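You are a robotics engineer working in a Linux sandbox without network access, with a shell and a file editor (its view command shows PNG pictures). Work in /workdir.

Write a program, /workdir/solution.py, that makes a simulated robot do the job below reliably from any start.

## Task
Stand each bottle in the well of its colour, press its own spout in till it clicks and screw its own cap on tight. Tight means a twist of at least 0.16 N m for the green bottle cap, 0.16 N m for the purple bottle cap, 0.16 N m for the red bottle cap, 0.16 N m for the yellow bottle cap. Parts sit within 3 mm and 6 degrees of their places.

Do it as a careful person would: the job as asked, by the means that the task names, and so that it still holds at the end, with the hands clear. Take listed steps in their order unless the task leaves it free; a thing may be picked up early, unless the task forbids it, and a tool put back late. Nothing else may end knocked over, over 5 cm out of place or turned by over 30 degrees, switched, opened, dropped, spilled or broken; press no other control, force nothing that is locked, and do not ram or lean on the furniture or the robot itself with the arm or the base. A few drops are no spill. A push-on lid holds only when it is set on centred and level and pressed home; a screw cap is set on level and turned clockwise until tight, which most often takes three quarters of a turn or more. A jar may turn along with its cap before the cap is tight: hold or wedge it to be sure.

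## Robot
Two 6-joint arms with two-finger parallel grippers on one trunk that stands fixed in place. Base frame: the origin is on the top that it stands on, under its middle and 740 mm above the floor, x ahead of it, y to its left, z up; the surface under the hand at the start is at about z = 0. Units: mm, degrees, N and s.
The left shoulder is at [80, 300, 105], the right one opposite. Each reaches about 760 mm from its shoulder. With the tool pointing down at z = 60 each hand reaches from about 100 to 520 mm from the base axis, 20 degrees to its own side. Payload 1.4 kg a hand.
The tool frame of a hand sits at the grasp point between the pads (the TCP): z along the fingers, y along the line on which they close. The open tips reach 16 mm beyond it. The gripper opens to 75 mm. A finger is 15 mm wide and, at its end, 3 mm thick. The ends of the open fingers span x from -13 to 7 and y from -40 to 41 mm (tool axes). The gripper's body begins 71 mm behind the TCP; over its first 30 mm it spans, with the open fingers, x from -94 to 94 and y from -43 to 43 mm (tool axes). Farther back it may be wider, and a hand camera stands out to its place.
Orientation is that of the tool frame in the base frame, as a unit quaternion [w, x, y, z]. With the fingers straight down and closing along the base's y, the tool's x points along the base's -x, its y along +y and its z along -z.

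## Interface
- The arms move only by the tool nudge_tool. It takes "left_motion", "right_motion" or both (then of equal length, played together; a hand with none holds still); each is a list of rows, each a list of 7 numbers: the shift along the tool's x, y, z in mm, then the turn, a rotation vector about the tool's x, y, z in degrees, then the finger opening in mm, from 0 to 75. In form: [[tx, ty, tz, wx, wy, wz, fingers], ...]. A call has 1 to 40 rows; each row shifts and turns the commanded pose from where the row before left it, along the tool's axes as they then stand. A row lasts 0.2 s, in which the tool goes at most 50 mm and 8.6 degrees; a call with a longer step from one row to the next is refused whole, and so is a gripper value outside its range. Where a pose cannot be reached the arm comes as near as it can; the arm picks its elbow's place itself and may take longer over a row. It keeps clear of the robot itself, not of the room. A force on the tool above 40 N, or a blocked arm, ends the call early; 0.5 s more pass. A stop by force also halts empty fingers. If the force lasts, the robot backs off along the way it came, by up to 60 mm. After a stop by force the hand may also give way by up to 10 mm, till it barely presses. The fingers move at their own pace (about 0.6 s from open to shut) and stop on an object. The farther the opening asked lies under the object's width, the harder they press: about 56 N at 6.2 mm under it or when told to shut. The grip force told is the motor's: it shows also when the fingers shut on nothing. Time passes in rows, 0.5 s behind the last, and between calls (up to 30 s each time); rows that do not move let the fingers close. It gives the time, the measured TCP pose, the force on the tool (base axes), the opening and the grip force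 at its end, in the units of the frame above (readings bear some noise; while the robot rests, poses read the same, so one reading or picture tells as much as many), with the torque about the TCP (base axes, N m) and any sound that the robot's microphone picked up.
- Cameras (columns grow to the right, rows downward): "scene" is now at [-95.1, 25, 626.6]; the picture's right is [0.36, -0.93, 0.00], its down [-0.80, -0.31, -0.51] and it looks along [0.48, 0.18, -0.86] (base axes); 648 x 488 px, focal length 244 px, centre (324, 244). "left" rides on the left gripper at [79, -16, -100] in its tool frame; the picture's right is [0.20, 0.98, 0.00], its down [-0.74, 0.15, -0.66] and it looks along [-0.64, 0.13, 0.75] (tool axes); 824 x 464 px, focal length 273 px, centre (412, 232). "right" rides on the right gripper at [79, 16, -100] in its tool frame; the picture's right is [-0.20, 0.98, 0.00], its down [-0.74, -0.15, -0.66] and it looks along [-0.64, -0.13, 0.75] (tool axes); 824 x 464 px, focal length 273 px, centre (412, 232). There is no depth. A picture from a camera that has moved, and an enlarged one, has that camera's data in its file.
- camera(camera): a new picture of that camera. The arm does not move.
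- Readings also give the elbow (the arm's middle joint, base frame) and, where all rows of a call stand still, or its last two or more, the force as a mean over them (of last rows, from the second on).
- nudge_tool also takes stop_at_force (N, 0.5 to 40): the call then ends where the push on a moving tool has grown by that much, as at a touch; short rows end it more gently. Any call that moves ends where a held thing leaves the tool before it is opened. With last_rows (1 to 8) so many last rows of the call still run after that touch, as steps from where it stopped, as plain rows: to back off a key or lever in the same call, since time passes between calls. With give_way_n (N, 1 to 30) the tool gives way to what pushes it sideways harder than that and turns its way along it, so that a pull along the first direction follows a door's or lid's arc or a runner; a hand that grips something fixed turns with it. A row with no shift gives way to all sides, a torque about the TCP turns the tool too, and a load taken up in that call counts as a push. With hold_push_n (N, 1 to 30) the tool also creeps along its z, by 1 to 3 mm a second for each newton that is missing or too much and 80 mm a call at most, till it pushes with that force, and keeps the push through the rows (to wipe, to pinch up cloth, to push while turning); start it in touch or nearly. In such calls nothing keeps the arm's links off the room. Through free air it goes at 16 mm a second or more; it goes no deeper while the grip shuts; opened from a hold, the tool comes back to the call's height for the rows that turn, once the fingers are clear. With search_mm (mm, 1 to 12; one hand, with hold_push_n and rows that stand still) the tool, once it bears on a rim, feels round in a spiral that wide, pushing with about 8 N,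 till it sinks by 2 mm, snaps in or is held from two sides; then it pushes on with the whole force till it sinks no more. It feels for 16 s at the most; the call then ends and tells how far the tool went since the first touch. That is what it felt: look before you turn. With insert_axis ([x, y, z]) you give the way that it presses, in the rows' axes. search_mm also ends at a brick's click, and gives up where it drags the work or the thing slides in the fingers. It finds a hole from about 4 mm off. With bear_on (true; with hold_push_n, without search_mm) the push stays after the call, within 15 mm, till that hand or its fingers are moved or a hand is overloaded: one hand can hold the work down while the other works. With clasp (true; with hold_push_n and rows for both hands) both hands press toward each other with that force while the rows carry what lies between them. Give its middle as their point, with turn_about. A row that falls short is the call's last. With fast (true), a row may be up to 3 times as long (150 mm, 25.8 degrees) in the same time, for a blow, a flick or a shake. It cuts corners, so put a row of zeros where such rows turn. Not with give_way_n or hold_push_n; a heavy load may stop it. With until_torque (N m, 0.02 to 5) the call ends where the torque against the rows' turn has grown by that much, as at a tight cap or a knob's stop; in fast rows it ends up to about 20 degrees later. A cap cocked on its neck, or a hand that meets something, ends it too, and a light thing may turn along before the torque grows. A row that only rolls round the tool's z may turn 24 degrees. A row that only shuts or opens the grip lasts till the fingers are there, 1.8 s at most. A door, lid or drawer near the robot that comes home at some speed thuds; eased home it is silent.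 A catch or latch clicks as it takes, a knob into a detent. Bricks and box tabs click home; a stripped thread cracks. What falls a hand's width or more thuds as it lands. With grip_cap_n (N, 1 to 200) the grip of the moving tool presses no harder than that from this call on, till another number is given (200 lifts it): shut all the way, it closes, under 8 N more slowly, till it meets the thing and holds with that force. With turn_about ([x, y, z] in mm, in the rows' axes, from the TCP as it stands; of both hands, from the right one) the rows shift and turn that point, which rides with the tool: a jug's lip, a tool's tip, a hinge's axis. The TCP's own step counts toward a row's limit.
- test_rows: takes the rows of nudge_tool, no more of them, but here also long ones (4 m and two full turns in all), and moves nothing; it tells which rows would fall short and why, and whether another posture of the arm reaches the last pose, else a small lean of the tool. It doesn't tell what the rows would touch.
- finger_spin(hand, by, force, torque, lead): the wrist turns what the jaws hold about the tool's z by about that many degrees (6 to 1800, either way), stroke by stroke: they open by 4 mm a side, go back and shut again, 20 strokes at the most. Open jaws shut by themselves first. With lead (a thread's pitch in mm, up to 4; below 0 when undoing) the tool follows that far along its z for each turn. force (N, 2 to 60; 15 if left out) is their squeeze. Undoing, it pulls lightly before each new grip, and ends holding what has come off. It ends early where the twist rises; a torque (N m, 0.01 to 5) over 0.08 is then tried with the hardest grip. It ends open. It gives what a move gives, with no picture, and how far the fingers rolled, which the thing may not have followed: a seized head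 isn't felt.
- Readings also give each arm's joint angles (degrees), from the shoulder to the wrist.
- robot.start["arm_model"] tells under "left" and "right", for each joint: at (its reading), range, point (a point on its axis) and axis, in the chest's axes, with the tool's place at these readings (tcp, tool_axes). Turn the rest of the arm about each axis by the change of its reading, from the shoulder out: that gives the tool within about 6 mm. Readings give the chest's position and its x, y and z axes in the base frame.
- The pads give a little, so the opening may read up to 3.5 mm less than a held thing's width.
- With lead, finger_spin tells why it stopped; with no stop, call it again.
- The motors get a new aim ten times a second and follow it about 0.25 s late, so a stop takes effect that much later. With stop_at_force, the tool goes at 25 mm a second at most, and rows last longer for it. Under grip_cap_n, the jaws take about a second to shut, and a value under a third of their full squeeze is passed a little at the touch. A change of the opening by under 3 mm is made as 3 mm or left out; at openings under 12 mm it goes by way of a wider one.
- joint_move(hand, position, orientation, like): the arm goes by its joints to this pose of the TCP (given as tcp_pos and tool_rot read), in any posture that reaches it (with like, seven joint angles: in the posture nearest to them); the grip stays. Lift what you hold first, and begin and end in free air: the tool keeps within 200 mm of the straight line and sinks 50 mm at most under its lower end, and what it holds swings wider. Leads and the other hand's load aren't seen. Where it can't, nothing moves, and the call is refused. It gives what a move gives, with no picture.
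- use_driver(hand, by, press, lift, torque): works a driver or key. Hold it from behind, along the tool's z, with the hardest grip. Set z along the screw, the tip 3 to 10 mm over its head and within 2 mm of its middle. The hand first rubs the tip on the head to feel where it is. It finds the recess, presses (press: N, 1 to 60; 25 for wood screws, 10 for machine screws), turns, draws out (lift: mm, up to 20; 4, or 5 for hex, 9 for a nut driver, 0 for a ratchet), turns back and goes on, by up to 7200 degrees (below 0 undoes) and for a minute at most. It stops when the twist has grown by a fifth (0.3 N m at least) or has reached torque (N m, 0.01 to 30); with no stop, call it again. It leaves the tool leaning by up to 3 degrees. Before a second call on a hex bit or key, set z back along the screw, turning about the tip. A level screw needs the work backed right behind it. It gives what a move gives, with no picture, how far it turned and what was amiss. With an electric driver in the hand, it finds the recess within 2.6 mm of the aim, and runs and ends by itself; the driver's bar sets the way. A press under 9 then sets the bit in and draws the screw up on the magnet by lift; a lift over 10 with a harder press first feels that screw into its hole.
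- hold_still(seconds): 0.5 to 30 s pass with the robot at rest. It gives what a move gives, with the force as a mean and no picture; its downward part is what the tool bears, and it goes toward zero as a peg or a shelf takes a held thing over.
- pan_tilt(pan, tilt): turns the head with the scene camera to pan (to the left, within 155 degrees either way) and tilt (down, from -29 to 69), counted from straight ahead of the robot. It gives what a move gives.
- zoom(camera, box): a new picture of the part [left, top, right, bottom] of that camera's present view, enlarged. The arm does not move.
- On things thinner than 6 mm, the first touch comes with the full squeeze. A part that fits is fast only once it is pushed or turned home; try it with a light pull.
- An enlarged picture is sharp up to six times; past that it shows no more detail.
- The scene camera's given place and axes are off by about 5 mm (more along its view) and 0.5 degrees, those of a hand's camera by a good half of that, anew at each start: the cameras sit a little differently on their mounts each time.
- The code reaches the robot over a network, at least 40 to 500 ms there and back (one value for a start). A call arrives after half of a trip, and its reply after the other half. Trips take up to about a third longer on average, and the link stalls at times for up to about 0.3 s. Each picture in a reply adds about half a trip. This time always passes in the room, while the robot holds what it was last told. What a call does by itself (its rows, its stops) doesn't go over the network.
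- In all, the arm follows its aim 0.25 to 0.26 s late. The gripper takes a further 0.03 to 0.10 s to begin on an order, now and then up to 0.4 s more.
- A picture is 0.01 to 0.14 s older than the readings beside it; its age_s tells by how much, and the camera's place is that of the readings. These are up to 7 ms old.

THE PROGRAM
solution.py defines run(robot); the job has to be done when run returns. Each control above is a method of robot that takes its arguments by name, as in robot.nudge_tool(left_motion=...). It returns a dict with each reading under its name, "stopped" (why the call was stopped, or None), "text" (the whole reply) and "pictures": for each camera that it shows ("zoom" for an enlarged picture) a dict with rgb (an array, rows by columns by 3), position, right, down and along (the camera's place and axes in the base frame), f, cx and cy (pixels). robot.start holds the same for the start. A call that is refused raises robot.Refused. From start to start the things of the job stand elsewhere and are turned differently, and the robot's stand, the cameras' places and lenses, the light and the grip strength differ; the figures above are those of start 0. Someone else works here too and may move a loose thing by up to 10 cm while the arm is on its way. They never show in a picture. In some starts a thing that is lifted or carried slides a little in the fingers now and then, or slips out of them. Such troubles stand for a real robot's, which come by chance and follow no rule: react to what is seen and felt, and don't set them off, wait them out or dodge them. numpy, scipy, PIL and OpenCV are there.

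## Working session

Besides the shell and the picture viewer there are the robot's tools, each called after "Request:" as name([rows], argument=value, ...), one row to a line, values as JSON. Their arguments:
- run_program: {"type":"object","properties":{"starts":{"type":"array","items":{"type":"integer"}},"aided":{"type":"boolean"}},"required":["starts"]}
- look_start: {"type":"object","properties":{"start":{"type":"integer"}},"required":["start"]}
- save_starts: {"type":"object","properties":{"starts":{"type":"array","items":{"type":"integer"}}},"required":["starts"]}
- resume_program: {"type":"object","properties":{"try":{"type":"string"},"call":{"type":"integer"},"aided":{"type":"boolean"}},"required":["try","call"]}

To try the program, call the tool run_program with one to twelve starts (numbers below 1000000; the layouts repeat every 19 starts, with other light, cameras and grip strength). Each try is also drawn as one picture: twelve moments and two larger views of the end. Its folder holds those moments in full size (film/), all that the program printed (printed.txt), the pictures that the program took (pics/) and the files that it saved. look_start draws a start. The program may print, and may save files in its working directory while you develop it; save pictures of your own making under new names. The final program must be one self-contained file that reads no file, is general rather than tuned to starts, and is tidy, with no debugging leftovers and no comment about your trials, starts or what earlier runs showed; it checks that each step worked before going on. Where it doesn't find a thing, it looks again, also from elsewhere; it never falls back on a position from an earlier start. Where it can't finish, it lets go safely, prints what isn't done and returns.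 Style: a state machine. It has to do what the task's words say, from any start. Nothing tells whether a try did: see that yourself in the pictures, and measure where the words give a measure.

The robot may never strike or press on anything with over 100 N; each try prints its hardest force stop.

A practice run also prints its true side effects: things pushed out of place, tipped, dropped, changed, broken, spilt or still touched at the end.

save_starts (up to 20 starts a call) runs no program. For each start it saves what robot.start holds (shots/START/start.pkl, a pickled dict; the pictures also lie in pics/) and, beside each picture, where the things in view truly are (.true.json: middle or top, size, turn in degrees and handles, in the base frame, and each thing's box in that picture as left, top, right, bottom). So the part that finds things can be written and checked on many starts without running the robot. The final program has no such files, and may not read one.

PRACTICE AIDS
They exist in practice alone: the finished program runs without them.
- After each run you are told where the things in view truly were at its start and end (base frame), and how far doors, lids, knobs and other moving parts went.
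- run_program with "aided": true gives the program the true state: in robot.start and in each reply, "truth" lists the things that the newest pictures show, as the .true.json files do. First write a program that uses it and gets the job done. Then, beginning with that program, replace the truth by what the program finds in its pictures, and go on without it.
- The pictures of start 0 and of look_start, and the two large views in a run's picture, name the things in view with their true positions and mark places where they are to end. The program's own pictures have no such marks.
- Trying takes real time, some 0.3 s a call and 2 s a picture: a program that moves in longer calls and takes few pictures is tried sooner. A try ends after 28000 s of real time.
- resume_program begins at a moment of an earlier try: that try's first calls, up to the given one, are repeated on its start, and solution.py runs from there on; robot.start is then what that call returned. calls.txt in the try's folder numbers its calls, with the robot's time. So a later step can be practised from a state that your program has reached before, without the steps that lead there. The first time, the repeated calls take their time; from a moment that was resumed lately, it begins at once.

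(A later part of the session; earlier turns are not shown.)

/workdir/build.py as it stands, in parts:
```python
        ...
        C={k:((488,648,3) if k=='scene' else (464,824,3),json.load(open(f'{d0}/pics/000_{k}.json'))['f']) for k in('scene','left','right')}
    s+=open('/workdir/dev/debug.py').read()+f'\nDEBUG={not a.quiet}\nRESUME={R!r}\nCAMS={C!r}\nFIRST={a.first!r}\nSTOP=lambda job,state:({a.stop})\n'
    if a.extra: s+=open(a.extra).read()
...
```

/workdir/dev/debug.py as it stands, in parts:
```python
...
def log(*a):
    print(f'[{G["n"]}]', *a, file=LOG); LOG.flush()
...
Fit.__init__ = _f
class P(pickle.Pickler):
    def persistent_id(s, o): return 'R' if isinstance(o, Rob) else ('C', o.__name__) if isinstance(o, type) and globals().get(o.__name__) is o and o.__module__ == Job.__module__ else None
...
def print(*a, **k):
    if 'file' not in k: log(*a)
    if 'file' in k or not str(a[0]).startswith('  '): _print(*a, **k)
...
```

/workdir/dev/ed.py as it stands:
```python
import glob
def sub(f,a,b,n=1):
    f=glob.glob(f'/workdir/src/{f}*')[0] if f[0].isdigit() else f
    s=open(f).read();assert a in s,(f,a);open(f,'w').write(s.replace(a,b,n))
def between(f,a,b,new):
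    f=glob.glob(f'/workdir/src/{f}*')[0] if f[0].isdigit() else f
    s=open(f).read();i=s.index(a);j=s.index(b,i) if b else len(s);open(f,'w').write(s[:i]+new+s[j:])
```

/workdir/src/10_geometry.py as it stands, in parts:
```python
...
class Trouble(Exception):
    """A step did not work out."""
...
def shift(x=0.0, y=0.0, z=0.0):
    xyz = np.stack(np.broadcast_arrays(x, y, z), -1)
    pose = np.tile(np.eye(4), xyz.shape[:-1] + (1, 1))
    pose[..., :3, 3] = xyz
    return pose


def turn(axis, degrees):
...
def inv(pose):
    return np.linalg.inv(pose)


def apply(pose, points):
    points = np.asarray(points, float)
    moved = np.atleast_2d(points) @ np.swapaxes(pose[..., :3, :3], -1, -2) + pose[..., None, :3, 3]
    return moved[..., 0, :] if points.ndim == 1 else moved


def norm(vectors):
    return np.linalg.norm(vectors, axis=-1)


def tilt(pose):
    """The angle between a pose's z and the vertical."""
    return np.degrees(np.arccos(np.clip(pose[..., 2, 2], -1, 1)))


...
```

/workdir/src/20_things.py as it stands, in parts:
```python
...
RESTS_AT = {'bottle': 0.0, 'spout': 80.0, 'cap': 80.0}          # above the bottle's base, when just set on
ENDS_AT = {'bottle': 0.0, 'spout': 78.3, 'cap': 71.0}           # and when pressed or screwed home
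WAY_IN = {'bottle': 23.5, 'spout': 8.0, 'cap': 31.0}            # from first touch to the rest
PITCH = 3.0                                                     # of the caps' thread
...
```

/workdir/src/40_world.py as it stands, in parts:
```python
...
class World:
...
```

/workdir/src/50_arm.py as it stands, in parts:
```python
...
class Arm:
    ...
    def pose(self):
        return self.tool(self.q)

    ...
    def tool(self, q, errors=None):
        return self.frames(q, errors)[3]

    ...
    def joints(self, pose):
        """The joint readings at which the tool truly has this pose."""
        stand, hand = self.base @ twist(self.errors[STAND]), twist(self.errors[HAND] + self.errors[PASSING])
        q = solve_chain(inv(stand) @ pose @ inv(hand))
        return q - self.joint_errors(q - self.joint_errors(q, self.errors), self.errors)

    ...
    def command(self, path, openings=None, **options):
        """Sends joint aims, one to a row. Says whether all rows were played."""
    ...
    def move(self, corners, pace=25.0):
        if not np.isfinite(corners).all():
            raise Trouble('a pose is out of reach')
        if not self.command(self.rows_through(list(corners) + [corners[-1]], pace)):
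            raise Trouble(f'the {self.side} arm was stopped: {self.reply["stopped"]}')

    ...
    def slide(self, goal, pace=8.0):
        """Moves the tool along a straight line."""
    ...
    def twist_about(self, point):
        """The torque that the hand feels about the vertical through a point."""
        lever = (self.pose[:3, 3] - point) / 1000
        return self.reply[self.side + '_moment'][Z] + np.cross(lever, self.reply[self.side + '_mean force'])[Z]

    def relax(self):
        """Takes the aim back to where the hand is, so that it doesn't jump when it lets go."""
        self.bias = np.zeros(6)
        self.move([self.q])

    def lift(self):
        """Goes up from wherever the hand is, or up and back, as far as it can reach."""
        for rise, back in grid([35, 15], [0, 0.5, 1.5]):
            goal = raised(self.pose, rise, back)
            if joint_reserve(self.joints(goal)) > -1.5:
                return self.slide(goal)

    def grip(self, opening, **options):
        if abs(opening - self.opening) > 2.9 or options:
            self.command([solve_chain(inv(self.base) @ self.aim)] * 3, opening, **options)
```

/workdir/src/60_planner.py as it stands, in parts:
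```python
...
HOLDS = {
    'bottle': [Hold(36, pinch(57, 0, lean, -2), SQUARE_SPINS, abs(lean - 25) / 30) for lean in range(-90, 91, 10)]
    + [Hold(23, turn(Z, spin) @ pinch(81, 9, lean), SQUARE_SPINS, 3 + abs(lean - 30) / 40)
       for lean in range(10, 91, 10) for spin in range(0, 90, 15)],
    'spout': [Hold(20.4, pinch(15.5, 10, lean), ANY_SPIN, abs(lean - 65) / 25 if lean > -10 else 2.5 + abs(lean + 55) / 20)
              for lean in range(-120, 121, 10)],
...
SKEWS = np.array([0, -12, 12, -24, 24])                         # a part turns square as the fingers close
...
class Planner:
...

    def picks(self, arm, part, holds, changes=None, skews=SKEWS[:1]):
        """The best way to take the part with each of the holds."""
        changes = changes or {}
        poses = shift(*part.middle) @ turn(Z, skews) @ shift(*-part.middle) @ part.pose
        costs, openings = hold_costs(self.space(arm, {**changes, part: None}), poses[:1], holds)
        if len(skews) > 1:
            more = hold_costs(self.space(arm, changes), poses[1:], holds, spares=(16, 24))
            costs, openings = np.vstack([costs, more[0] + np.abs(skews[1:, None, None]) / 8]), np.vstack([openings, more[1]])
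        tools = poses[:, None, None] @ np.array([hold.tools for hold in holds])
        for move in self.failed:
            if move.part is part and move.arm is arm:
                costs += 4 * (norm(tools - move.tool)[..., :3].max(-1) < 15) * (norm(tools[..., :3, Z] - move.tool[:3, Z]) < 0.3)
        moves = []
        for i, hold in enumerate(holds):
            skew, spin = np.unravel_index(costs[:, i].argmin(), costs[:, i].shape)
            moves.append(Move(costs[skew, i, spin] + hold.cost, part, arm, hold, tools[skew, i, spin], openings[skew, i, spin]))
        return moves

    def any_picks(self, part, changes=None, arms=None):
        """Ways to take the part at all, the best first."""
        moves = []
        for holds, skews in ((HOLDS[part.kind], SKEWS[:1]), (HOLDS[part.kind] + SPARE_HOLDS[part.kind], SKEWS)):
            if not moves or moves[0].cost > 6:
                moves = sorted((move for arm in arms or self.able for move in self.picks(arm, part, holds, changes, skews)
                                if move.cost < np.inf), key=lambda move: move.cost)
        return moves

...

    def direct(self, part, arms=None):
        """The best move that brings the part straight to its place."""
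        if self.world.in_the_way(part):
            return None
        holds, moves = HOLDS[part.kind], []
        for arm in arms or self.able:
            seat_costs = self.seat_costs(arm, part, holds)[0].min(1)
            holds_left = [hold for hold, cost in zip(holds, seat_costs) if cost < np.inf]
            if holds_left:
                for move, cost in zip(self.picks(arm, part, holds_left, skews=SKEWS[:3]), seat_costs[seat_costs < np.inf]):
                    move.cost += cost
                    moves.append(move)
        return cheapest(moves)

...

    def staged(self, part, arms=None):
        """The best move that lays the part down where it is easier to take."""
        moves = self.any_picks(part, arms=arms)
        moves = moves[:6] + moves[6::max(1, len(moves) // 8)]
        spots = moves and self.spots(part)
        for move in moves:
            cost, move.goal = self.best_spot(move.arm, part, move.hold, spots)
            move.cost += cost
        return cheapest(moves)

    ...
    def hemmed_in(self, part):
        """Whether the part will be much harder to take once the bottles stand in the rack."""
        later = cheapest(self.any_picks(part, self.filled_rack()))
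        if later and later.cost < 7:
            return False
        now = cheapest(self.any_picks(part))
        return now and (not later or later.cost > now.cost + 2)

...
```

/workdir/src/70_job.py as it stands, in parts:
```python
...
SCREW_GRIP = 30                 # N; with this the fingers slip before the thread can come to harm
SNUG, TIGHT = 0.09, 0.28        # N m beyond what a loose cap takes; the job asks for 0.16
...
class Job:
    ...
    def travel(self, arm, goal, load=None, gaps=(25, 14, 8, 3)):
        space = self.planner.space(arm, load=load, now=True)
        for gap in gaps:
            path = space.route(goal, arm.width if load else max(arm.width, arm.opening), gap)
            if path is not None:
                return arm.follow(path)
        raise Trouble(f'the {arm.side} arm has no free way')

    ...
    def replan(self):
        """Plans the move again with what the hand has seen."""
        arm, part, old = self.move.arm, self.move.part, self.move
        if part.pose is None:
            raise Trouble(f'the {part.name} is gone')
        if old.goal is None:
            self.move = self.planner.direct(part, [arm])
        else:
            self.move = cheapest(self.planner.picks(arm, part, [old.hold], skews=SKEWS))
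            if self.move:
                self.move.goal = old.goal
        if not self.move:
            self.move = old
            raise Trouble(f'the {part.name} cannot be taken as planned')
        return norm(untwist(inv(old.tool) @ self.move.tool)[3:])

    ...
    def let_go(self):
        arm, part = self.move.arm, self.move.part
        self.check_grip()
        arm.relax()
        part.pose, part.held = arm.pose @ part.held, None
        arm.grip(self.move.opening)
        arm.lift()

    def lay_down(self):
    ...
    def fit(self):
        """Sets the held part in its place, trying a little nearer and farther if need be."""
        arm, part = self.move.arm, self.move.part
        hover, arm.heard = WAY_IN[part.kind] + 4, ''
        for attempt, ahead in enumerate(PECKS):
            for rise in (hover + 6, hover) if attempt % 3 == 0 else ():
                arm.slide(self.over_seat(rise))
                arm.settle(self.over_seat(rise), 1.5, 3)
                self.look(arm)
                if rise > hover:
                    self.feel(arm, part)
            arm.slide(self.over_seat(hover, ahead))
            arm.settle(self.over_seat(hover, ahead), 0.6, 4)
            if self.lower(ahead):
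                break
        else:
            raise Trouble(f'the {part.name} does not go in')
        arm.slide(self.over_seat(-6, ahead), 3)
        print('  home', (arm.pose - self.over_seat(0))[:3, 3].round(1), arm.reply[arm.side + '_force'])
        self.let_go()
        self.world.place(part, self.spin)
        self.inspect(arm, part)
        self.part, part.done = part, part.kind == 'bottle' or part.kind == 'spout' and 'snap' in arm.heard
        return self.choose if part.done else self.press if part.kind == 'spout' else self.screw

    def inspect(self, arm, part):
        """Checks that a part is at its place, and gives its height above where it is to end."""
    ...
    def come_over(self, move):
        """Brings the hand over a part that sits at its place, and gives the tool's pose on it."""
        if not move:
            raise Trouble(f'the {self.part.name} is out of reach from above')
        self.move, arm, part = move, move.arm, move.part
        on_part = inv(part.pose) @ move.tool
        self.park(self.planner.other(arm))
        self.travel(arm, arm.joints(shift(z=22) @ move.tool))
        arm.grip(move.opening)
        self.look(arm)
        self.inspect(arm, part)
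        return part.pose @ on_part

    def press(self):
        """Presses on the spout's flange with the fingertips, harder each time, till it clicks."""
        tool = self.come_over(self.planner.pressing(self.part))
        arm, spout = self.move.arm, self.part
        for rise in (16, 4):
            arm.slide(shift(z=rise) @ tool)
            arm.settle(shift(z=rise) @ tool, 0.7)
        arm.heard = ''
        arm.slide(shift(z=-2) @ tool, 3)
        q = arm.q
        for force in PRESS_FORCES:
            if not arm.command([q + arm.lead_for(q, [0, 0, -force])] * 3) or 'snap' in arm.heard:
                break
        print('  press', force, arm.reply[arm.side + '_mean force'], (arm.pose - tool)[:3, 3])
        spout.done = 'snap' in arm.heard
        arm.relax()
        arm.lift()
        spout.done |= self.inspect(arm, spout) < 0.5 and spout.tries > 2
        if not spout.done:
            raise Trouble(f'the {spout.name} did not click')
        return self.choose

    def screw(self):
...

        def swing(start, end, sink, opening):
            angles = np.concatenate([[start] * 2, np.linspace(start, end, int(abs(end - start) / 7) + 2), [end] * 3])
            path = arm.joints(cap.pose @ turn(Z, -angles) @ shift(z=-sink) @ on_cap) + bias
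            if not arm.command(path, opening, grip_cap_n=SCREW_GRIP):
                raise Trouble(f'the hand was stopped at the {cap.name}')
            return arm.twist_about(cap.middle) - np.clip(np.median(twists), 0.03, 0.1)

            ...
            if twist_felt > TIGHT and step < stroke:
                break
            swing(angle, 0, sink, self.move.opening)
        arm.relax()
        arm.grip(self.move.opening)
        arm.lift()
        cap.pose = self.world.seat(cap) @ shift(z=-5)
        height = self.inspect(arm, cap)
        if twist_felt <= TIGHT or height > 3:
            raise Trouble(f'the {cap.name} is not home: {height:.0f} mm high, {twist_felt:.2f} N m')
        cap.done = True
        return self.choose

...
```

```bash
cd /workdir && grep -v "\] fit" runs/022_start6/log.txt | cut -c1-150 | awk '!/twist/ || $6>0.06 || $4==0'
```

```text
[444] == screw t=0 cpu=1
[447]   inspect yellow cap 1.0 0.0 8.2
[452]   twist 0 150 -0.02 31.0
[455]   twist 150 150 0.02 31.1
[458]   twist 300 150 -0.01 31.0
[461]   twist 450 150 -0.01 31.0
[464]   twist 600 150 0.01 30.7
[467]   twist 750 150 0.0 30.5
[470]   twist 900 150 -0.01 30.5
[473] STOP stopped in row 25 (left hand): the held thing left the tool; the commanded pose is now the measured one []
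[473] screw: the hand was stopped at the yellow cap
[473] == recover t=801 cpu=2
[477] == choose t=0 cpu=2
[480] == approach green spout left  cost 7.9 w20.4 o36.4 pitch 61 t=0 cpu=3
[487] == grasp green spout left  cost 7.8 w20.4 o36.4 pitch 60 t=0 cpu=4
[501] == carry t=0 cpu=4
[502] == fit t=856 cpu=4
[512]   in 0 -0.11285102819165616 [ 0.1 -0.   5.2] [-0.4, 0.8, 1.5]
[513]   wiggled [-1.2  0.8  1.9] [-1.7, 0.8, -0.8]
[514]   home [2.1 0.  1.4] [-1.7, 1.2, 0.6]
[518]   inspect green spout 0.67 0.31 0.3
[518] == press t=0 cpu=5
[522]   inspect green spout 0.97 0.03 3.1
[535] SOUND heard snap
[535]   press 19 [-0.53, 0.0, 17.65] [ 0.1  1.2 -5.2]
[538]   inspect green spout 0.97 0.03 2.5
[538] == choose t=0 cpu=6
[540] == approach red spout left  cost 9.6 w20.4 o34.4 pitch 60 t=0 cpu=7
[546] == grasp red spout left  cost 9.8 w20.4 o34.4 pitch 60 t=0 cpu=7
[559] == carry t=0 cpu=8
[560] == fit t=940 cpu=8
[574]   in 0 0.461519338592808 [ 0.4 -0.3  2.9] [0.1, 0.4, 1.6]
[575]   home [ 1.  -0.7  2.5] [-0.1, 0.3, 2.9]
[579]   inspect red spout 1.0 0.0 4.0
[579] == press t=0 cpu=9
[583]   inspect red spout 0.97 0.03 3.2
[591] SOUND heard snap
[591]   press 14 [0.0, -0.19, 12.86] [ 0.4  0.7 -3.1]
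[594]   inspect red spout 0.97 0.03 2.2
[594] == choose t=0 cpu=10
[596] == screw t=0 cpu=10
[596] screw: the left arm has no free way
[596] == recover t=0 cpu=10
[600] == choose t=0 cpu=10
[601] == screw t=0 cpu=10
[604]   inspect yellow cap 1.0 0.0 -0.2
[609] STOP stopped in row 21 (left hand): the held thing left the tool; the commanded pose is now the measured one []
[609] screw: the hand was stopped at the yellow cap
[609] == recover t=1010 cpu=11
[613] == choose t=0 cpu=11
[616] == screw t=0 cpu=11
[619]   inspect yellow cap 1.0 0.0 0.1
[623] STOP stopped in row 20 (left hand): the held thing left the tool; the commanded pose is now the measured one []
[623] screw: the hand was stopped at the yellow cap
[623] == recover t=1041 cpu=12
[627] == choose t=0 cpu=12
[630] == screw t=0 cpu=12
[634]   inspect yellow cap 1.0 0.0 -0.1
[640]   twist 0 150 0.45 30.8
[643]   twist 150 5 0.28 31.1
[644]   twist 150 10 0.24 31.0
[645]   twist 150 15 0.17 30.6
[646]   twist 150 20 0.38 30.5
[650]   inspect yellow cap 1.0 0.0 0.2
[650] == choose t=0 cpu=13
[652] == approach green cap left  cost 4.3 w32 o46.0 pitch 89 t=0 cpu=14
[658] == grasp green cap left  cost 4.4 w32 o46.0 pitch 81 t=0 cpu=14
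[675] == carry t=0 cpu=14
[676] == fit t=1145 cpu=15
[687]   in 0 22.974721518956187 [-1.1  0.1 23.4] [0.4, 0.0, 0.7]
[688]   in 0 11.396907936938248 [ 0.6  0.7 10.8] [-0.9, 0.2, 0.9]
[689]   in 0 -1.163337948250728 [ 0.5  0.7 -0.3] [-0.3, -0.3, 2.0]
[690]   home [ 1.1 -0.1 -0.6] [-1.6, 0.2, 2.6]
[694]   inspect green cap 1.0 0.0 9.0
[694] == screw t=0 cpu=15
[697]   inspect green cap 1.0 0.0 8.0
[703]   twist 0 120 -0.03 31.2
[706]   twist 120 120 0.01 31.2
[709]   twist 240 120 -0.01 31.1
[712]   twist 360 120 0.01 31.0
[715]   twist 480 120 0.03 31.0
[718]   twist 600 120 0.05 31.0
[721]   twist 720 120 0.05 30.8
[724]   twist 840 120 -0.01 30.7
[727]   twist 960 120 0.11 30.6
[730]   twist 1080 5 0.17 30.5
[731]   twist 1080 10 0.22 30.5
[732]   twist 1080 15 0.25 30.5
[733]   twist 1080 20 0.46 30.5
[737]   inspect green cap 1.0 0.0 -0.6
[737] == choose t=0 cpu=16
[739] == approach purple cap right  cost 4.8 w32 o46.0 pitch 84 t=0 cpu=16
[749] approach: the purple cap cannot be taken as planned
[749] == recover t=0 cpu=22
[753] == choose t=0 cpu=22
[755] == approach red cap right  cost 6.1 w32 o46.0 pitch 59 t=0 cpu=23
[761] == grasp red cap right  cost 5.5 w32 o46.0 pitch 61 t=0 cpu=23
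[778] == carry t=0 cpu=23
[779] == fit t=1381 cpu=24
[789]   in 0 23.33470467143738 [-0.4  0.8 21.8] [1.1, 1.0, 0.0]
[790]   in 0 9.844359138781073 [-1.1  1.7 16. ] [1.4, 0.1, 1.6]
[791]   wiggled [-0.2  1.5  9. ] [1.5, -0.4, -0.3]
[792]   in 0 -2.958008721680983 [-0.7  0.9  6. ] [1.7, 0.3, 2.1]
[793]   wiggled [-0.2  1.  -0.6] [0.1, -0.7, 0.4]
[794]   home [-0.2  0.5 -1.1] [1.8, 0.3, 1.6]
[798]   inspect red cap 0.94 0.06 8.0
[798] == screw t=0 cpu=24
[802]   inspect red cap 1.0 0.0 8.4
[808]   twist 0 150 0.0 30.4
[811]   twist 150 150 -0.03 30.5
[814]   twist 300 150 -0.03 30.5
[817]   twist 450 150 0.01 30.7
[820]   twist 600 150 0.01 30.7
[823]   twist 750 150 0.01 31.0
[826]   twist 900 150 -0.02 31.0
[829]   twist 1050 150 0.15 30.6
[832]   twist 1200 5 0.42 30.5
[836]   inspect red cap 1.0 0.0 -0.1
[836] == choose t=0 cpu=25
[838] == approach purple cap left  cost 7.1 w32 o46.0 pitch 60 t=0 cpu=25
[844] == grasp purple cap left  cost 7.1 w32 o46.0 pitch 61 t=0 cpu=26
[857] == carry t=0 cpu=26
[858] == fit t=1598 cpu=27
[870]   in 0 23.315712369308756 [ 0.1 -0.5 26.2] [0.3, 0.7, 0.9]
[871]   in 0 14.240929380267175 [-0.2 -0.9 17. ] [0.0, -0.8, -0.1]
[872]   in 0 5.011594763700771 [ 0.3 -0.4  8.9] [0.2, 0.0, 0.7]
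[873]   in 0 -3.081019086938454 [ 1.3 -0.7  2.3] [-0.1, 0.2, 1.8]
[874]   home [ 1.3 -0.8  2. ] [-1.0, -0.3, 1.1]
[878]   inspect purple cap 1.0 0.0 9.0
[878] == screw t=0 cpu=27
[882]   inspect purple cap 0.97 0.0 8.6
[888]   twist 0 150 -0.0 30.5
[891]   twist 150 150 -0.03 30.4
[894]   twist 300 150 -0.05 30.5
[897]   twist 450 150 0.04 30.6
[900]   twist 600 150 0.01 30.7
[903]   twist 750 150 -0.02 30.8
[906]   twist 900 150 -0.02 30.8
[909] STOP stopped in row 23 (left hand): the held thing left the tool; the commanded pose is now the measured one []
[909] screw: the hand was stopped at the purple cap
[909] == recover t=1739 cpu=28
[913] == choose t=0 cpu=28
[916] == screw t=0 cpu=29
[919]   inspect purple cap 1.0 0.0 -0.6
[924]   twist 0 150 0.25 31.0
[927]   twist 150 5 0.28 30.7
[931]   inspect purple cap 1.0 0.0 -0.1
[931] == choose t=0 cpu=29
[932] == report t=1791 cpu=29
[932] All bottles stand in their wells, with spouts in and caps tight.
```

```bash
cd /workdir && sed -n '/^\[739\]/,/^\[753\]/p' runs/022_start6/log.txt | cut -c1-220; cat > /tmp/e.py <<'EOF'
import sys;sys.path.insert(0,'dev')
from ed import *
sub('70','''        self.travel(arm, arm.joints(shift(z=22) @ move.tool))
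        arm.grip(move.opening)
''','''        arm.grip(move.opening)
        self.travel(arm, arm.joints(shift(z=22) @ move.tool))
''')
sub('70','''        hover, arm.heard = WAY_IN[part.kind] + 4, ''
''','''        hover = WAY_IN[part.kind] + 4
        for each in self.arms:
            each.heard = ''
''')
sub('70','''        arm.heard = ''
        arm.slide(shift(z=-2)''','''        arm.slide(shift(z=-2)''')
sub('70','''        self.part, part.done = part, part.kind == 'bottle' or part.kind == 'spout' and 'snap' in arm.heard
        return self.choose if part.done else self.press if part.kind == 'spout' else self.screw
''','''        self.part, part.done = part, part.kind == 'bottle'
        return {'bottle': self.choose, 'spout': self.press, 'cap': self.screw}[part.kind]
''')
sub('70','''        spout.done = 'snap' in arm.heard
        arm.relax()
        arm.lift()
        spout.done |= self.inspect(arm, spout) < 0.5 and spout.tries > 2
''','''        spout.done = any('snap' in each.heard for each in self.arms)
        arm.relax()
        arm.lift()
        self.inspect(arm, spout)
''')
between('70','''        def swing(''','''        arm.relax()
        arm.grip(self.move.opening)
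        arm.lift()
        cap.pose''','''        def angle_now():
            return np.degrees(np.arctan2(*(inv(cap.pose) @ arm.pose @ inv(on_cap))[X, [Y, X]]))

        def swing(end, sink, opening, **options):
            start = (angle_now() + 90) % 360 - 90
            angles = np.concatenate([np.linspace(start, end, int(abs(end - start) / 7) + 2), [end] * 3])
            return arm.command(arm.joints(cap.pose @ turn(Z, -angles) @ shift(z=-sink) @ on_cap) + bias, opening, **options)

        snug, twist_felt, turned = False, 0.0, 0
        while turned < 1800 and twist_felt < TIGHT:
            sink = min(PITCH * turned / 360, RESTS_AT['cap'] - ENDS_AT['cap'] - 2)
            swing(0, sink, self.move.opening)
            arm.grip(0, grip_cap_n=SCREW_GRIP)
            if arm.width < self.move.hold.width - 5:
                raise Trouble(f'the fingers missed the {cap.name}')
            loose = np.clip(np.median(twists), 0.03, 0.1)
            for angle in range(5, min(stroke, 60) + 1, 5) if snug else ():
                swing(angle, sink + 3, 0)
                twist_felt = arm.twist_about(cap.middle) - loose
                print('  step', angle, round(twist_felt, 2))
                if twist_felt >= TIGHT:
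                    break
            else:
                snug = not swing(stroke, sink + 3, 0, until_torque=0.2)
                if not snug:
                    twists.append(arm.twist_about(cap.middle))
                    snug = twists[-1] - loose > SNUG
            turned += stroke
            print('  twist', turned, round(angle_now()), round(twists[-1], 2), arm.width, snug)
            arm.grip(self.move.opening)
''')
sub('70','''        arm.relax()
        arm.grip(self.move.opening)
        arm.lift()
        cap.pose''','''        arm.lift()
        cap.pose''')
sub('70','if twist_felt <= TIGHT or','if twist_felt < TIGHT or')
EOF
python /tmp/e.py; python build.py
```

```text
[739] fit [-0.6  0.5  0.8 -0.1 -0.3 -0. ] [1.3 1.5 1. ] rack:0.41 board:0.62 green bottle:0.36 purple bottle:0.39 red bottle:0.38 yellow bottle:0.41 purple cap:0.93 red cap:0.92
[739] == approach purple cap right  cost 4.8 w32 o46.0 pitch 84 t=0 cpu=16
[742] fit [-0.5 -0.8  0.7 -0.   0.2 -0.1] [0.6 0.4 0.5] rack:0.32 green bottle:0.21 yellow bottle:0.56 purple cap:0.92 red cap:0.81
[745] fit [-0.1 -0.1 -0.3  0.1 -0.  -0. ] [0.8 0.8 0.5] purple cap:0.94 red cap:0.92
[747] fit [-0.1 -0.1 -0.2  0.  -0.  -0. ] [0.9 0.8 0.4] purple cap:0.89 red cap:0.93
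[749] fit [-0.  -0.   0.1  0.  -0.  -0. ] [0.9 0.8 0.4] purple cap:0.91 red cap:0.92
[749] approach: the purple cap cannot be taken as planned
[749] == recover t=0 cpu=22
[753] fit [-0.7  1.6 -0.5  0.   0.3  0.2] [0.6 0.3 0.5] rack:0.33 board:0.52 green bottle:0.23 yellow bottle:0.64 purple cap:0.82 red cap:0.89
```

```bash
cd /workdir && cat > /tmp/e.py <<'EOF'
import sys;sys.path.insert(0,'dev')
from ed import *
sub('60','''    def picks(self, arm, part, holds, changes=None, skews=SKEWS[:1]):
        """The best way to take the part with each of the holds."""''','''    def picks(self, arm, part, holds, changes=None, skews=SKEWS[:1], like=None):
        """The best way to take the part with each of the holds; one like a given move is preferred."""''')
sub('60','''        for move in self.failed:
            if move.part is part and move.arm is arm:
                costs += 4 * (norm(tools - move.tool)[..., :3].max(-1) < 15) * (norm(tools[..., :3, Z] - move.tool[:3, Z]) < 0.3)
''','''        for move in self.failed:
            if move.part is part and move.arm is arm:
                costs += 3 * (norm((tools - move.tool)[..., :3, :3]).max(-1) < 0.3) * (norm(tools[..., :3, 3] - move.tool[:3, 3]) < 15)
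        if like:
            costs += np.minimum(8 * norm((tools - like.tool)[..., :3, :3]).max(-1), 2)
''')
sub('60','def direct(self, part, arms=None):','def direct(self, part, like=None):')
sub('60','''        holds, moves = HOLDS[part.kind], []
        for arm in arms or self.able:''','''        holds, moves = HOLDS[part.kind], []
        for arm in [like.arm] if like else self.able:''')
sub('60','skews=SKEWS[:3])','skews=SKEWS[:3], like=like)')
sub('70','self.planner.direct(part, [arm])','self.planner.direct(part, old)')
sub('70','skews=SKEWS))','skews=SKEWS, like=old))')
s=open('src/60_planner.py').read()
s=s.replace('def any_picks(self, part, changes=None, arms=None)','def any_picks(self, part, changes=None)').replace('arms or self.able','self.able').replace('def staged(self, part, arms=None)','def staged(self, part)').replace('self.any_picks(part, arms=arms)','self.any_picks(part)')
open('src/60_planner.py','w').write(s)
sub('dev/debug.py','class P(pickle','''_rec = World.record
def _r(s, view, part, pose):
    old = part.pose; _rec(s, view, part, pose)
    if old is None: log('found', part.name, part.middle, f'tilt {tilt(part.pose):.0f} ev {part.evidence:.2f}')
    elif old[:3, 2] @ part.pose[:3, 2] < 0.9 or norm(apply(old, part.shape.middle) - part.middle) > 12: log('changed', part.name, apply(old, part.shape.middle), part.middle, f'dot {old[:3, 2] @ part.pose[:3, 2]:.1f} ev {part.evidence:.2f}')
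World.record = _r
class P(pickle''')
EOF
python /tmp/e.py; python build.py; cat > dev/show.sh <<'EOF'
#!/bin/bash
# show.sh RUNPREFIX : condensed logs
for d in /workdir/runs/$1*; do echo "#### $d"; grep -v -E "\] fit |== (carry|choose|fit|grasp)|twist|step |SOUND heard snap|\]   (in|home|inspect|press) |^\[11\] found|held thing|until|torque" $d/log.txt | cut -c1-${2:-170}; done
EOF
chmod +x dev/show.sh
```

```text
(no output)
```

Request:
run_program(starts=[0,1,3,16])

```text
start 0: the program ran to its end; ended at 1910 s after 980 calls; force stops 0; side effects: none; picture: runs/023_start0/film.png
truly, at the start (base frame, mm): green bottle middle [603.0, 465.0, 44.0], turned 75.0 degrees; purple bottle middle [599.0, 290.0, 44.0], turned -133.0 degrees; red bottle middle [306.0, 174.0, 44.0], turned 180.0 degrees; yellow bottle middle [714.0, 129.0, 44.0], turned -63.0 degrees; green spout middle [423.0, 56.0, 11.0], turned -80.0 degrees; green bottle cap middle [482.0, 36.0, 16.0], turned 28.0 degrees; purple spout middle [455.0, 103.0, 11.0], turned 150.0 degrees; purple bottle cap middle [585.0, 119.0, 16.0], turned -50.0 degrees; red spout middle [364.0, 3.0, 11.0], turned -162.0 degrees; red bottle cap middle [239.0, 224.0, 16.0], turned 122.0 degrees; yellow spout middle [262.0, -6.0, 11.0], turned 135.0 degrees; yellow bottle cap middle [204.0, -147.0, 16.0], turned -46.0 degrees; bottle leaflet middle [557.0, -139.0, 133.0], turned -129.0 degrees; spout board middle [140.0, -13.0, 8.0], turned -135.0 degrees
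truly, at the end (base frame, mm): green bottle middle [492.0, 226.0, 52.0], turned 42.0 degrees; purple bottle middle [441.0, 175.0, 52.0], turned 133.0 degrees; red bottle middle [390.0, 124.0, 52.0], turned 132.0 degrees; yellow bottle middle [339.0, 74.0, 52.0], turned -47.0 degrees; green bottle cap middle [492.0, 226.0, 101.0], turned 161.0 degrees; purple bottle cap middle [441.0, 175.0, 101.0], turned -87.0 degrees; red bottle cap middle [390.0, 124.0, 101.0], turned 44.0 degrees; yellow bottle cap middle [339.0, 74.0, 101.0], turned -123.0 degrees
approach: the red cap is gone
All bottles stand in their wells, with spouts in and caps tight.
calls 980 done gb pb rb yb gc pc rc yc gs ps rs ys

start 1: the program ran to its end; ended at 1893 s after 981 calls; force stops 0; side effects: none; picture: runs/023_start1/film.png
truly, at the start (base frame, mm): green bottle middle [642.0, 331.0, 44.0], turned -105.0 degrees; purple bottle middle [497.0, 57.0, 44.0], turned 44.0 degrees; red bottle middle [495.0, 347.0, 44.0], turned 28.0 degrees; yellow bottle middle [366.0, 192.0, 44.0], turned 108.0 degrees; green spout middle [280.0, 144.0, 11.0], turned -3.0 degrees; green bottle cap middle [250.0, 200.0, 16.0], turned -116.0 degrees; purple spout middle [258.0, -192.0, 11.0], turned -5.0 degrees; purple bottle cap middle [371.0, 23.0, 16.0], turned -153.0 degrees; red spout middle [436.0, 7.0, 11.0], turned -89.0 degrees; red bottle cap middle [359.0, -212.0, 16.0], turned -107.0 degrees; yellow spout middle [335.0, 66.0, 24.0], turned 168.0 degrees; yellow bottle cap middle [410.0, -74.0, 16.0], turned -106.0 degrees; bottle leaflet middle [670.0, -80.0, 133.0], turned -136.0 degrees; spout board middle [140.0, -13.0, 8.0], turned -135.0 degrees
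truly, at the end (base frame, mm): green bottle middle [493.0, 227.0, 52.0], turned -135.0 degrees; purple bottle middle [442.0, 176.0, 52.0], turned 45.0 degrees; red bottle middle [390.0, 124.0, 52.0], turned -47.0 degrees; yellow bottle middle [339.0, 74.0, 52.0], turned 132.0 degrees; green bottle cap middle [493.0, 227.0, 101.0], turned 164.0 degrees; purple bottle cap middle [442.0, 176.0, 101.0], turned 149.0 degrees; red bottle cap middle [390.0, 124.0, 101.0], turned -137.0 degrees; yellow bottle cap middle [339.0, 74.0, 101.0], turned -122.0 degrees
All bottles stand in their wells, with spouts in and caps tight.
calls 981 done gb pb rb yb gc pc rc yc gs ps rs ys

start 3: the program ran to its end; ended at 1899 s after 991 calls; force stops 0; side effects: none; picture: runs/023_start3/film.png
truly, at the start (base frame, mm): green bottle middle [310.0, 334.0, 44.0], turned -74.0 degrees; purple bottle middle [559.0, 164.0, 44.0], turned -25.0 degrees; red bottle middle [534.0, 397.0, 44.0], turned -136.0 degrees; yellow bottle middle [696.0, 376.0, 44.0], turned -126.0 degrees; green spout middle [349.0, 149.0, 11.0], turned -124.0 degrees; green bottle cap middle [197.0, -58.0, 16.0], turned -105.0 degrees; purple spout middle [97.0, -103.0, 11.0], turned 61.0 degrees; purple bottle cap middle [357.0, -13.0, 16.0], turned 112.0 degrees; red spout middle [201.0, -191.0, 11.0], turned -63.0 degrees; red bottle cap middle [256.0, 213.0, 16.0], turned 16.0 degrees; yellow spout middle [246.0, -106.0, 11.0], turned 147.0 degrees; yellow bottle cap middle [277.0, -2.0, 16.0], turned 59.0 degrees; spout board middle [175.0, 23.0, 8.0], turned -135.0 degrees; bottle leaflet middle [736.0, 10.0, 133.0], turned -131.0 degrees
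truly, at the end (base frame, mm): green bottle middle [527.0, 262.0, 52.0], turned -137.0 degrees; purple bottle middle [477.0, 211.0, 52.0], turned -48.0 degrees; red bottle middle [426.0, 160.0, 52.0], turned 133.0 degrees; yellow bottle middle [375.0, 109.0, 52.0], turned -138.0 degrees; green bottle cap middle [527.0, 262.0, 101.0], turned 102.0 degrees; purple bottle cap middle [477.0, 211.0, 101.0], turned -158.0 degrees; red bottle cap middle [426.0, 160.0, 101.0], turned 148.0 degrees; yellow bottle cap middle [375.0, 109.0, 101.0], turned 178.0 degrees
approach: the yellow bottle is gone
approach: the left arm was stopped: None
recover: the left arm was stopped: None
All bottles stand in their wells, with spouts in and caps tight.
calls 991 done gb pb rb yb gc pc rc yc gs ps rs ys

start 16: the program ran to its end; ended at 2886 s after 1803 calls; force stops 0; side effects: none; picture: runs/023_start16/film.png
truly, at the start (base frame, mm): green bottle middle [179.0, 579.0, 44.0], turned -129.0 degrees; purple bottle middle [386.0, 621.0, 44.0], turned -41.0 degrees; red bottle middle [353.0, 286.0, 44.0], turned -140.0 degrees; yellow bottle middle [366.0, 554.0, 44.0], turned 98.0 degrees; green spout middle [285.0, 249.0, 24.0], turned 9.0 degrees; green bottle cap middle [393.0, 381.0, 16.0], turned 56.0 degrees; purple spout middle [338.0, 3.0, 11.0], turned 39.0 degrees; purple bottle cap middle [303.0, 95.0, 16.0], turned 101.0 degrees; red bottle cap middle [462.0, -87.0, 16.0], turned -138.0 degrees; yellow spout middle [359.0, 218.0, 11.0], turned 150.0 degrees; yellow bottle cap middle [66.0, 121.0, 16.0], turned -3.0 degrees; bottle leaflet middle [570.0, 274.0, 133.0], turned -85.0 degrees; spout board middle [208.0, 40.0, 8.0],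 turned -90.0 degrees
truly, at the end (base frame, mm): green bottle middle [288.0, 458.0, 52.0], turned 177.0 degrees; purple bottle middle [288.0, 386.0, 52.0], turned -93.0 degrees; red bottle middle [288.0, 314.0, 52.0], turned 177.0 degrees; yellow bottle middle [288.0, 242.0, 52.0], turned 90.0 degrees; green bottle cap middle [288.0, 458.0, 101.0], turned 163.0 degrees; purple bottle cap middle [288.0, 386.0, 101.0], turned 158.0 degrees; red bottle cap middle [288.0, 314.0, 101.0], turned -7.0 degrees; yellow spout middle [288.0, 242.0, 102.0], turned -144.0 degrees; yellow bottle cap middle [105.0, 83.0, 16.0], turned -92.0 degrees
approach: the green spout cannot be taken as planned
approach: the green spout cannot be taken as planned
fit: the green spout does not go in
approach: the green spout is gone
recover: the left arm was stopped: stopped in row 1 (left hand): the arm was blocked (arm near the robot's body); the commanded pose is now the measured one
grasp: the fingers closed to 14.2 mm on the green spout
carry: the left arm has no free way
carry: the left arm has no free way
Not done: yellow cap
calls 1803 done gb pb rb yb gc pc rc gs ps rs ys
```

```bash
cd /workdir && cp solution.py dev/sol_023.py && dev/show.sh 023_start16 150 | grep -v wiggled | head -150
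```

```text
#### /workdir/runs/023_start16
[0] == fold t=0 cpu=1
[2] == survey t=9 cpu=1
[11] == search t=0 cpu=5
[22] found green bottle [183.8 581.8  44. ] tilt 2 ev 0.00
[45] found yellow bottle [371.6 557.6  44. ] tilt 1 ev 0.00
[45] found red spout [  141.8 -1113.6    10.3] tilt 90 ev 0.00
[47] == calibrate t=0 cpu=9
[58] found yellow spout [362.8 222.   10.3] tilt 90 ev 0.00
[62] == calibrate t=0 cpu=13
[70] found green cap [396.7 383.9  16. ] tilt 90 ev 1.53
[79] found green cap [396.9 384.5  15.9] tilt 89 ev 0.27
[79] == search t=0 cpu=17
[115] == search t=0 cpu=20
[151] == search t=0 cpu=23
[187] == approach green spout left stage cost 17.9 w10 o17.0 pitch 89 t=0 cpu=34
[208] == lay_down t=284 cpu=35
[221] == approach green bottle left  cost 2.3 w36 o50.0 pitch 68 t=0 cpu=37
[224] found purple bottle [391.2 624.7  43.9] tilt 1 ev 0.00
[265] == approach purple bottle left  cost 2.2 w36 o50.0 pitch 69 t=0 cpu=39
[306] == approach yellow bottle left  cost 2.3 w36 o50.0 pitch 70 t=0 cpu=46
[349] == approach red bottle left  cost 2.9 w36 o50.0 pitch 69 t=0 cpu=49
[393] == approach green spout left  cost 5.4 w20.4 o34.4 pitch 58 t=0 cpu=51
[396] changed green spout [371.5 124.   15.3] [375.6 121.2  10.3] dot -0.0 ev 0.00
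[396] approach: the green spout cannot be taken as planned
[396] == recover t=0 cpu=51
[401] changed green spout [376.  121.   10.2] [371.  124.4  16. ] dot -0.0 ev 0.00
[401] == approach green spout left  cost 5.4 w20.4 o34.4 pitch 60 t=0 cpu=52
[403] changed green spout [371.  124.4  16. ] [378.1 124.7  10.3] dot -0.0 ev 0.00
[403] approach: the green spout cannot be taken as planned
[403] == recover t=0 cpu=53
[408] == approach purple spout left  cost 6.6 w20.4 o34.4 pitch 70 t=0 cpu=53
[434] changed green spout [376.7 124.6  10.3] [423.  396.9  10.3] dot 0.9 ev 0.00
[448] == press t=0 cpu=55
[464] found red cap [465.4 -84.4  16. ] tilt 90 ev 0.24
[464] changed green spout [423.  396.9  10.3] [370.7 124.7  16. ] dot -0.0 ev 0.00
[464] == approach green spout left  cost 5.5 w20.4 o34.4 pitch 60 t=0 cpu=56
[467] changed red cap [465.4 -84.4  16. ] [465.5 -83.9  16. ] dot -1.0 ev 1.58
[467] changed green spout [370.7 124.7  16. ] [376.4 127.   10.3] dot 0.0 ev 0.00
[563] fit: the green spout does not go in
[563] == recover t=820 cpu=59
[566] == lay_down t=831 cpu=61
[579] changed green spout [176.4 390.7  10.3] [172.4 360.   10.3] dot -1.0 ev 0.00
[581] == approach yellow spout left  cost 7.0 w20.4 o34.4 pitch 79 t=0 cpu=62
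[629] == press t=0 cpu=64
[649] == approach green spout left  cost 11.7 w20.4 o44.4 pitch 70 t=0 cpu=65
[653] approach: the green spout is gone
[653] == recover t=0 cpu=65
[656] STOP stopped in row 1 (left hand): the arm was blocked (arm near the robot's body); the commanded pose is now the measured one [('left hand out 
[656] recover: the left arm was stopped: stopped in row 1 (left hand): the arm was blocked (arm near the robot's body); the commanded pose is now the 
[656] == recover t=954 cpu=65
[659] == search t=0 cpu=65
[695] == search t=0 cpu=69
[706] found green spout [150.7 523.5  16. ] tilt 0 ev 0.00
[709] == approach green spout left  cost 5.7 w20.4 o34.4 pitch 70 t=0 cpu=70
[712] changed green spout [150.7 523.5  16. ] [150.1 537.9  16. ] dot 1.0 ev 0.00
[726] grasp: the fingers closed to 14.2 mm on the green spout
[726] == recover t=1034 cpu=71
[732] == approach green spout left  cost 5.6 w20.4 o34.4 pitch 70 t=0 cpu=72
[735] changed green spout [152.2 546.7  16. ] [153.  548.4  10.3] dot 0.0 ev 0.00
[766] == press t=0 cpu=74
[781] == approach red cap right stage cost 8.7 w32 o46.0 pitch 71 t=0 cpu=77
[783] changed green cap [397.4 384.9  15.1] [395.6 368.4  15.1] dot 1.0 ev 1.71
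[799] == lay_down t=1143 cpu=78
[815] == approach purple cap left stage cost 6.8 w32 o46.0 pitch 80 t=0 cpu=83
[835] == lay_down t=1207 cpu=84
[848] == approach yellow cap left stage cost 6.0 w32 o46.0 pitch 69 t=0 cpu=88
[867] carry: the left arm has no free way
[867] == recover t=0 cpu=121
[869] carry: the left arm has no free way
[869] == recover t=1291 cpu=160
[872] == lay_down t=1349 cpu=179
[884] == approach yellow cap left stage cost 5.9 w32 o46.0 pitch 71 t=0 cpu=184
[908] == lay_down t=1403 cpu=184
[919] == approach yellow cap left stage cost 6.1 w32 o46.0 pitch 82 t=0 cpu=188
[938] == lay_down t=1450 cpu=189
[953] changed green cap [397.6 385.2  15. ] [397.8 384.9  15. ] dot -1.0 ev 0.11
[953] == approach yellow cap left stage cost 6.0 w32 o46.0 pitch 80 t=0 cpu=192
[977] == lay_down t=1507 cpu=193
[991] found green cap [396.5 384.4  15.9] tilt 91 ev 0.09
[991] == approach yellow cap left stage cost 6.1 w32 o46.0 pitch 70 t=0 cpu=196
[1014] == lay_down t=1560 cpu=196
[1029] == approach yellow cap left stage cost 6.1 w32 o46.0 pitch 70 t=0 cpu=200
[1048] == lay_down t=1610 cpu=200
[1062] == approach yellow cap left stage cost 6.2 w32 o46.0 pitch 80 t=0 cpu=204
[1085] == lay_down t=1662 cpu=204
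[1099] == approach yellow cap left stage cost 6.1 w32 o46.0 pitch 80 t=0 cpu=209
[1122] == lay_down t=1716 cpu=209
[1137] found green cap [396.3 384.1  16. ] tilt 89 ev 0.17
[1137] == approach red cap left stage cost 6.1 w32 o46.0 pitch 79 t=0 cpu=214
[1160] == lay_down t=1776 cpu=214
[1175] changed green cap [396.3 384.1  16. ] [396.5 384.6  15.9] dot -1.0 ev 0.09
[1175] == approach red cap left stage cost 5.8 w32 o46.0 pitch 81 t=0 cpu=219
[1195] == lay_down t=1828 cpu=219
[1209] == approach red cap left stage cost 5.9 w32 o46.0 pitch 80 t=0 cpu=224
[1226] == lay_down t=1875 cpu=224
[1240] == approach red cap left stage cost 5.8 w32 o46.0 pitch 89 t=0 cpu=228
[1246] changed red cap [315.5  97.8  15.8] [299.7  24.7  16.1] dot -0.2 ev 0.00
[1262] == lay_down t=1932 cpu=229
[1277] == search t=0 cpu=230
[1311] found red spout [  146.8 -1108.4    10.3] tilt 90 ev 0.00
[1313] == approach red cap left stage cost 6.0 w32 o46.0 pitch 89 t=0 cpu=236
[1340] == lay_down t=2025 cpu=237
[1353] == search t=0 cpu=237
[1387] changed green cap [397.1 384.8  15.9] [397.2 384.7  15.9] dot -1.0 ev 0.15
[1389] == search t=0 cpu=240
[1425] == approach purple cap left  cost 3.8 w32 o46.0 pitch 60 t=0 cpu=244
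[1428] found red spout [203.9 413.1  10.2] tilt 90 ev 0.00
[1467] == screw t=0 cpu=245
[1518] == approach red spout left stage cost 13.1 w32 o46.0 pitch 89 t=0 cpu=256
[1538] == lay_down t=2350 cpu=256
[1551] == approach red spout left  cost 5.6 w20.4 o34.4 pitch 59 t=0 cpu=257
[1585] found green cap [396.4 384.1  16. ] tilt 90 ev 0.96
[1585] == press t=0 cpu=259
[1607] == approach red cap right  cost 3.0 w32 o46.0 pitch 59 t=0 cpu=260
[1653] == screw t=0 cpu=261
[1704] == approach green cap left  cost 6.3 w32 o46.0 pitch 72 t=0 cpu=262
[1752] == screw t=0 cpu=264
[1803] == report t=2886 cpu=265
[1803] Not done: yellow cap
```

View /workdir/runs/023_start16/film.png

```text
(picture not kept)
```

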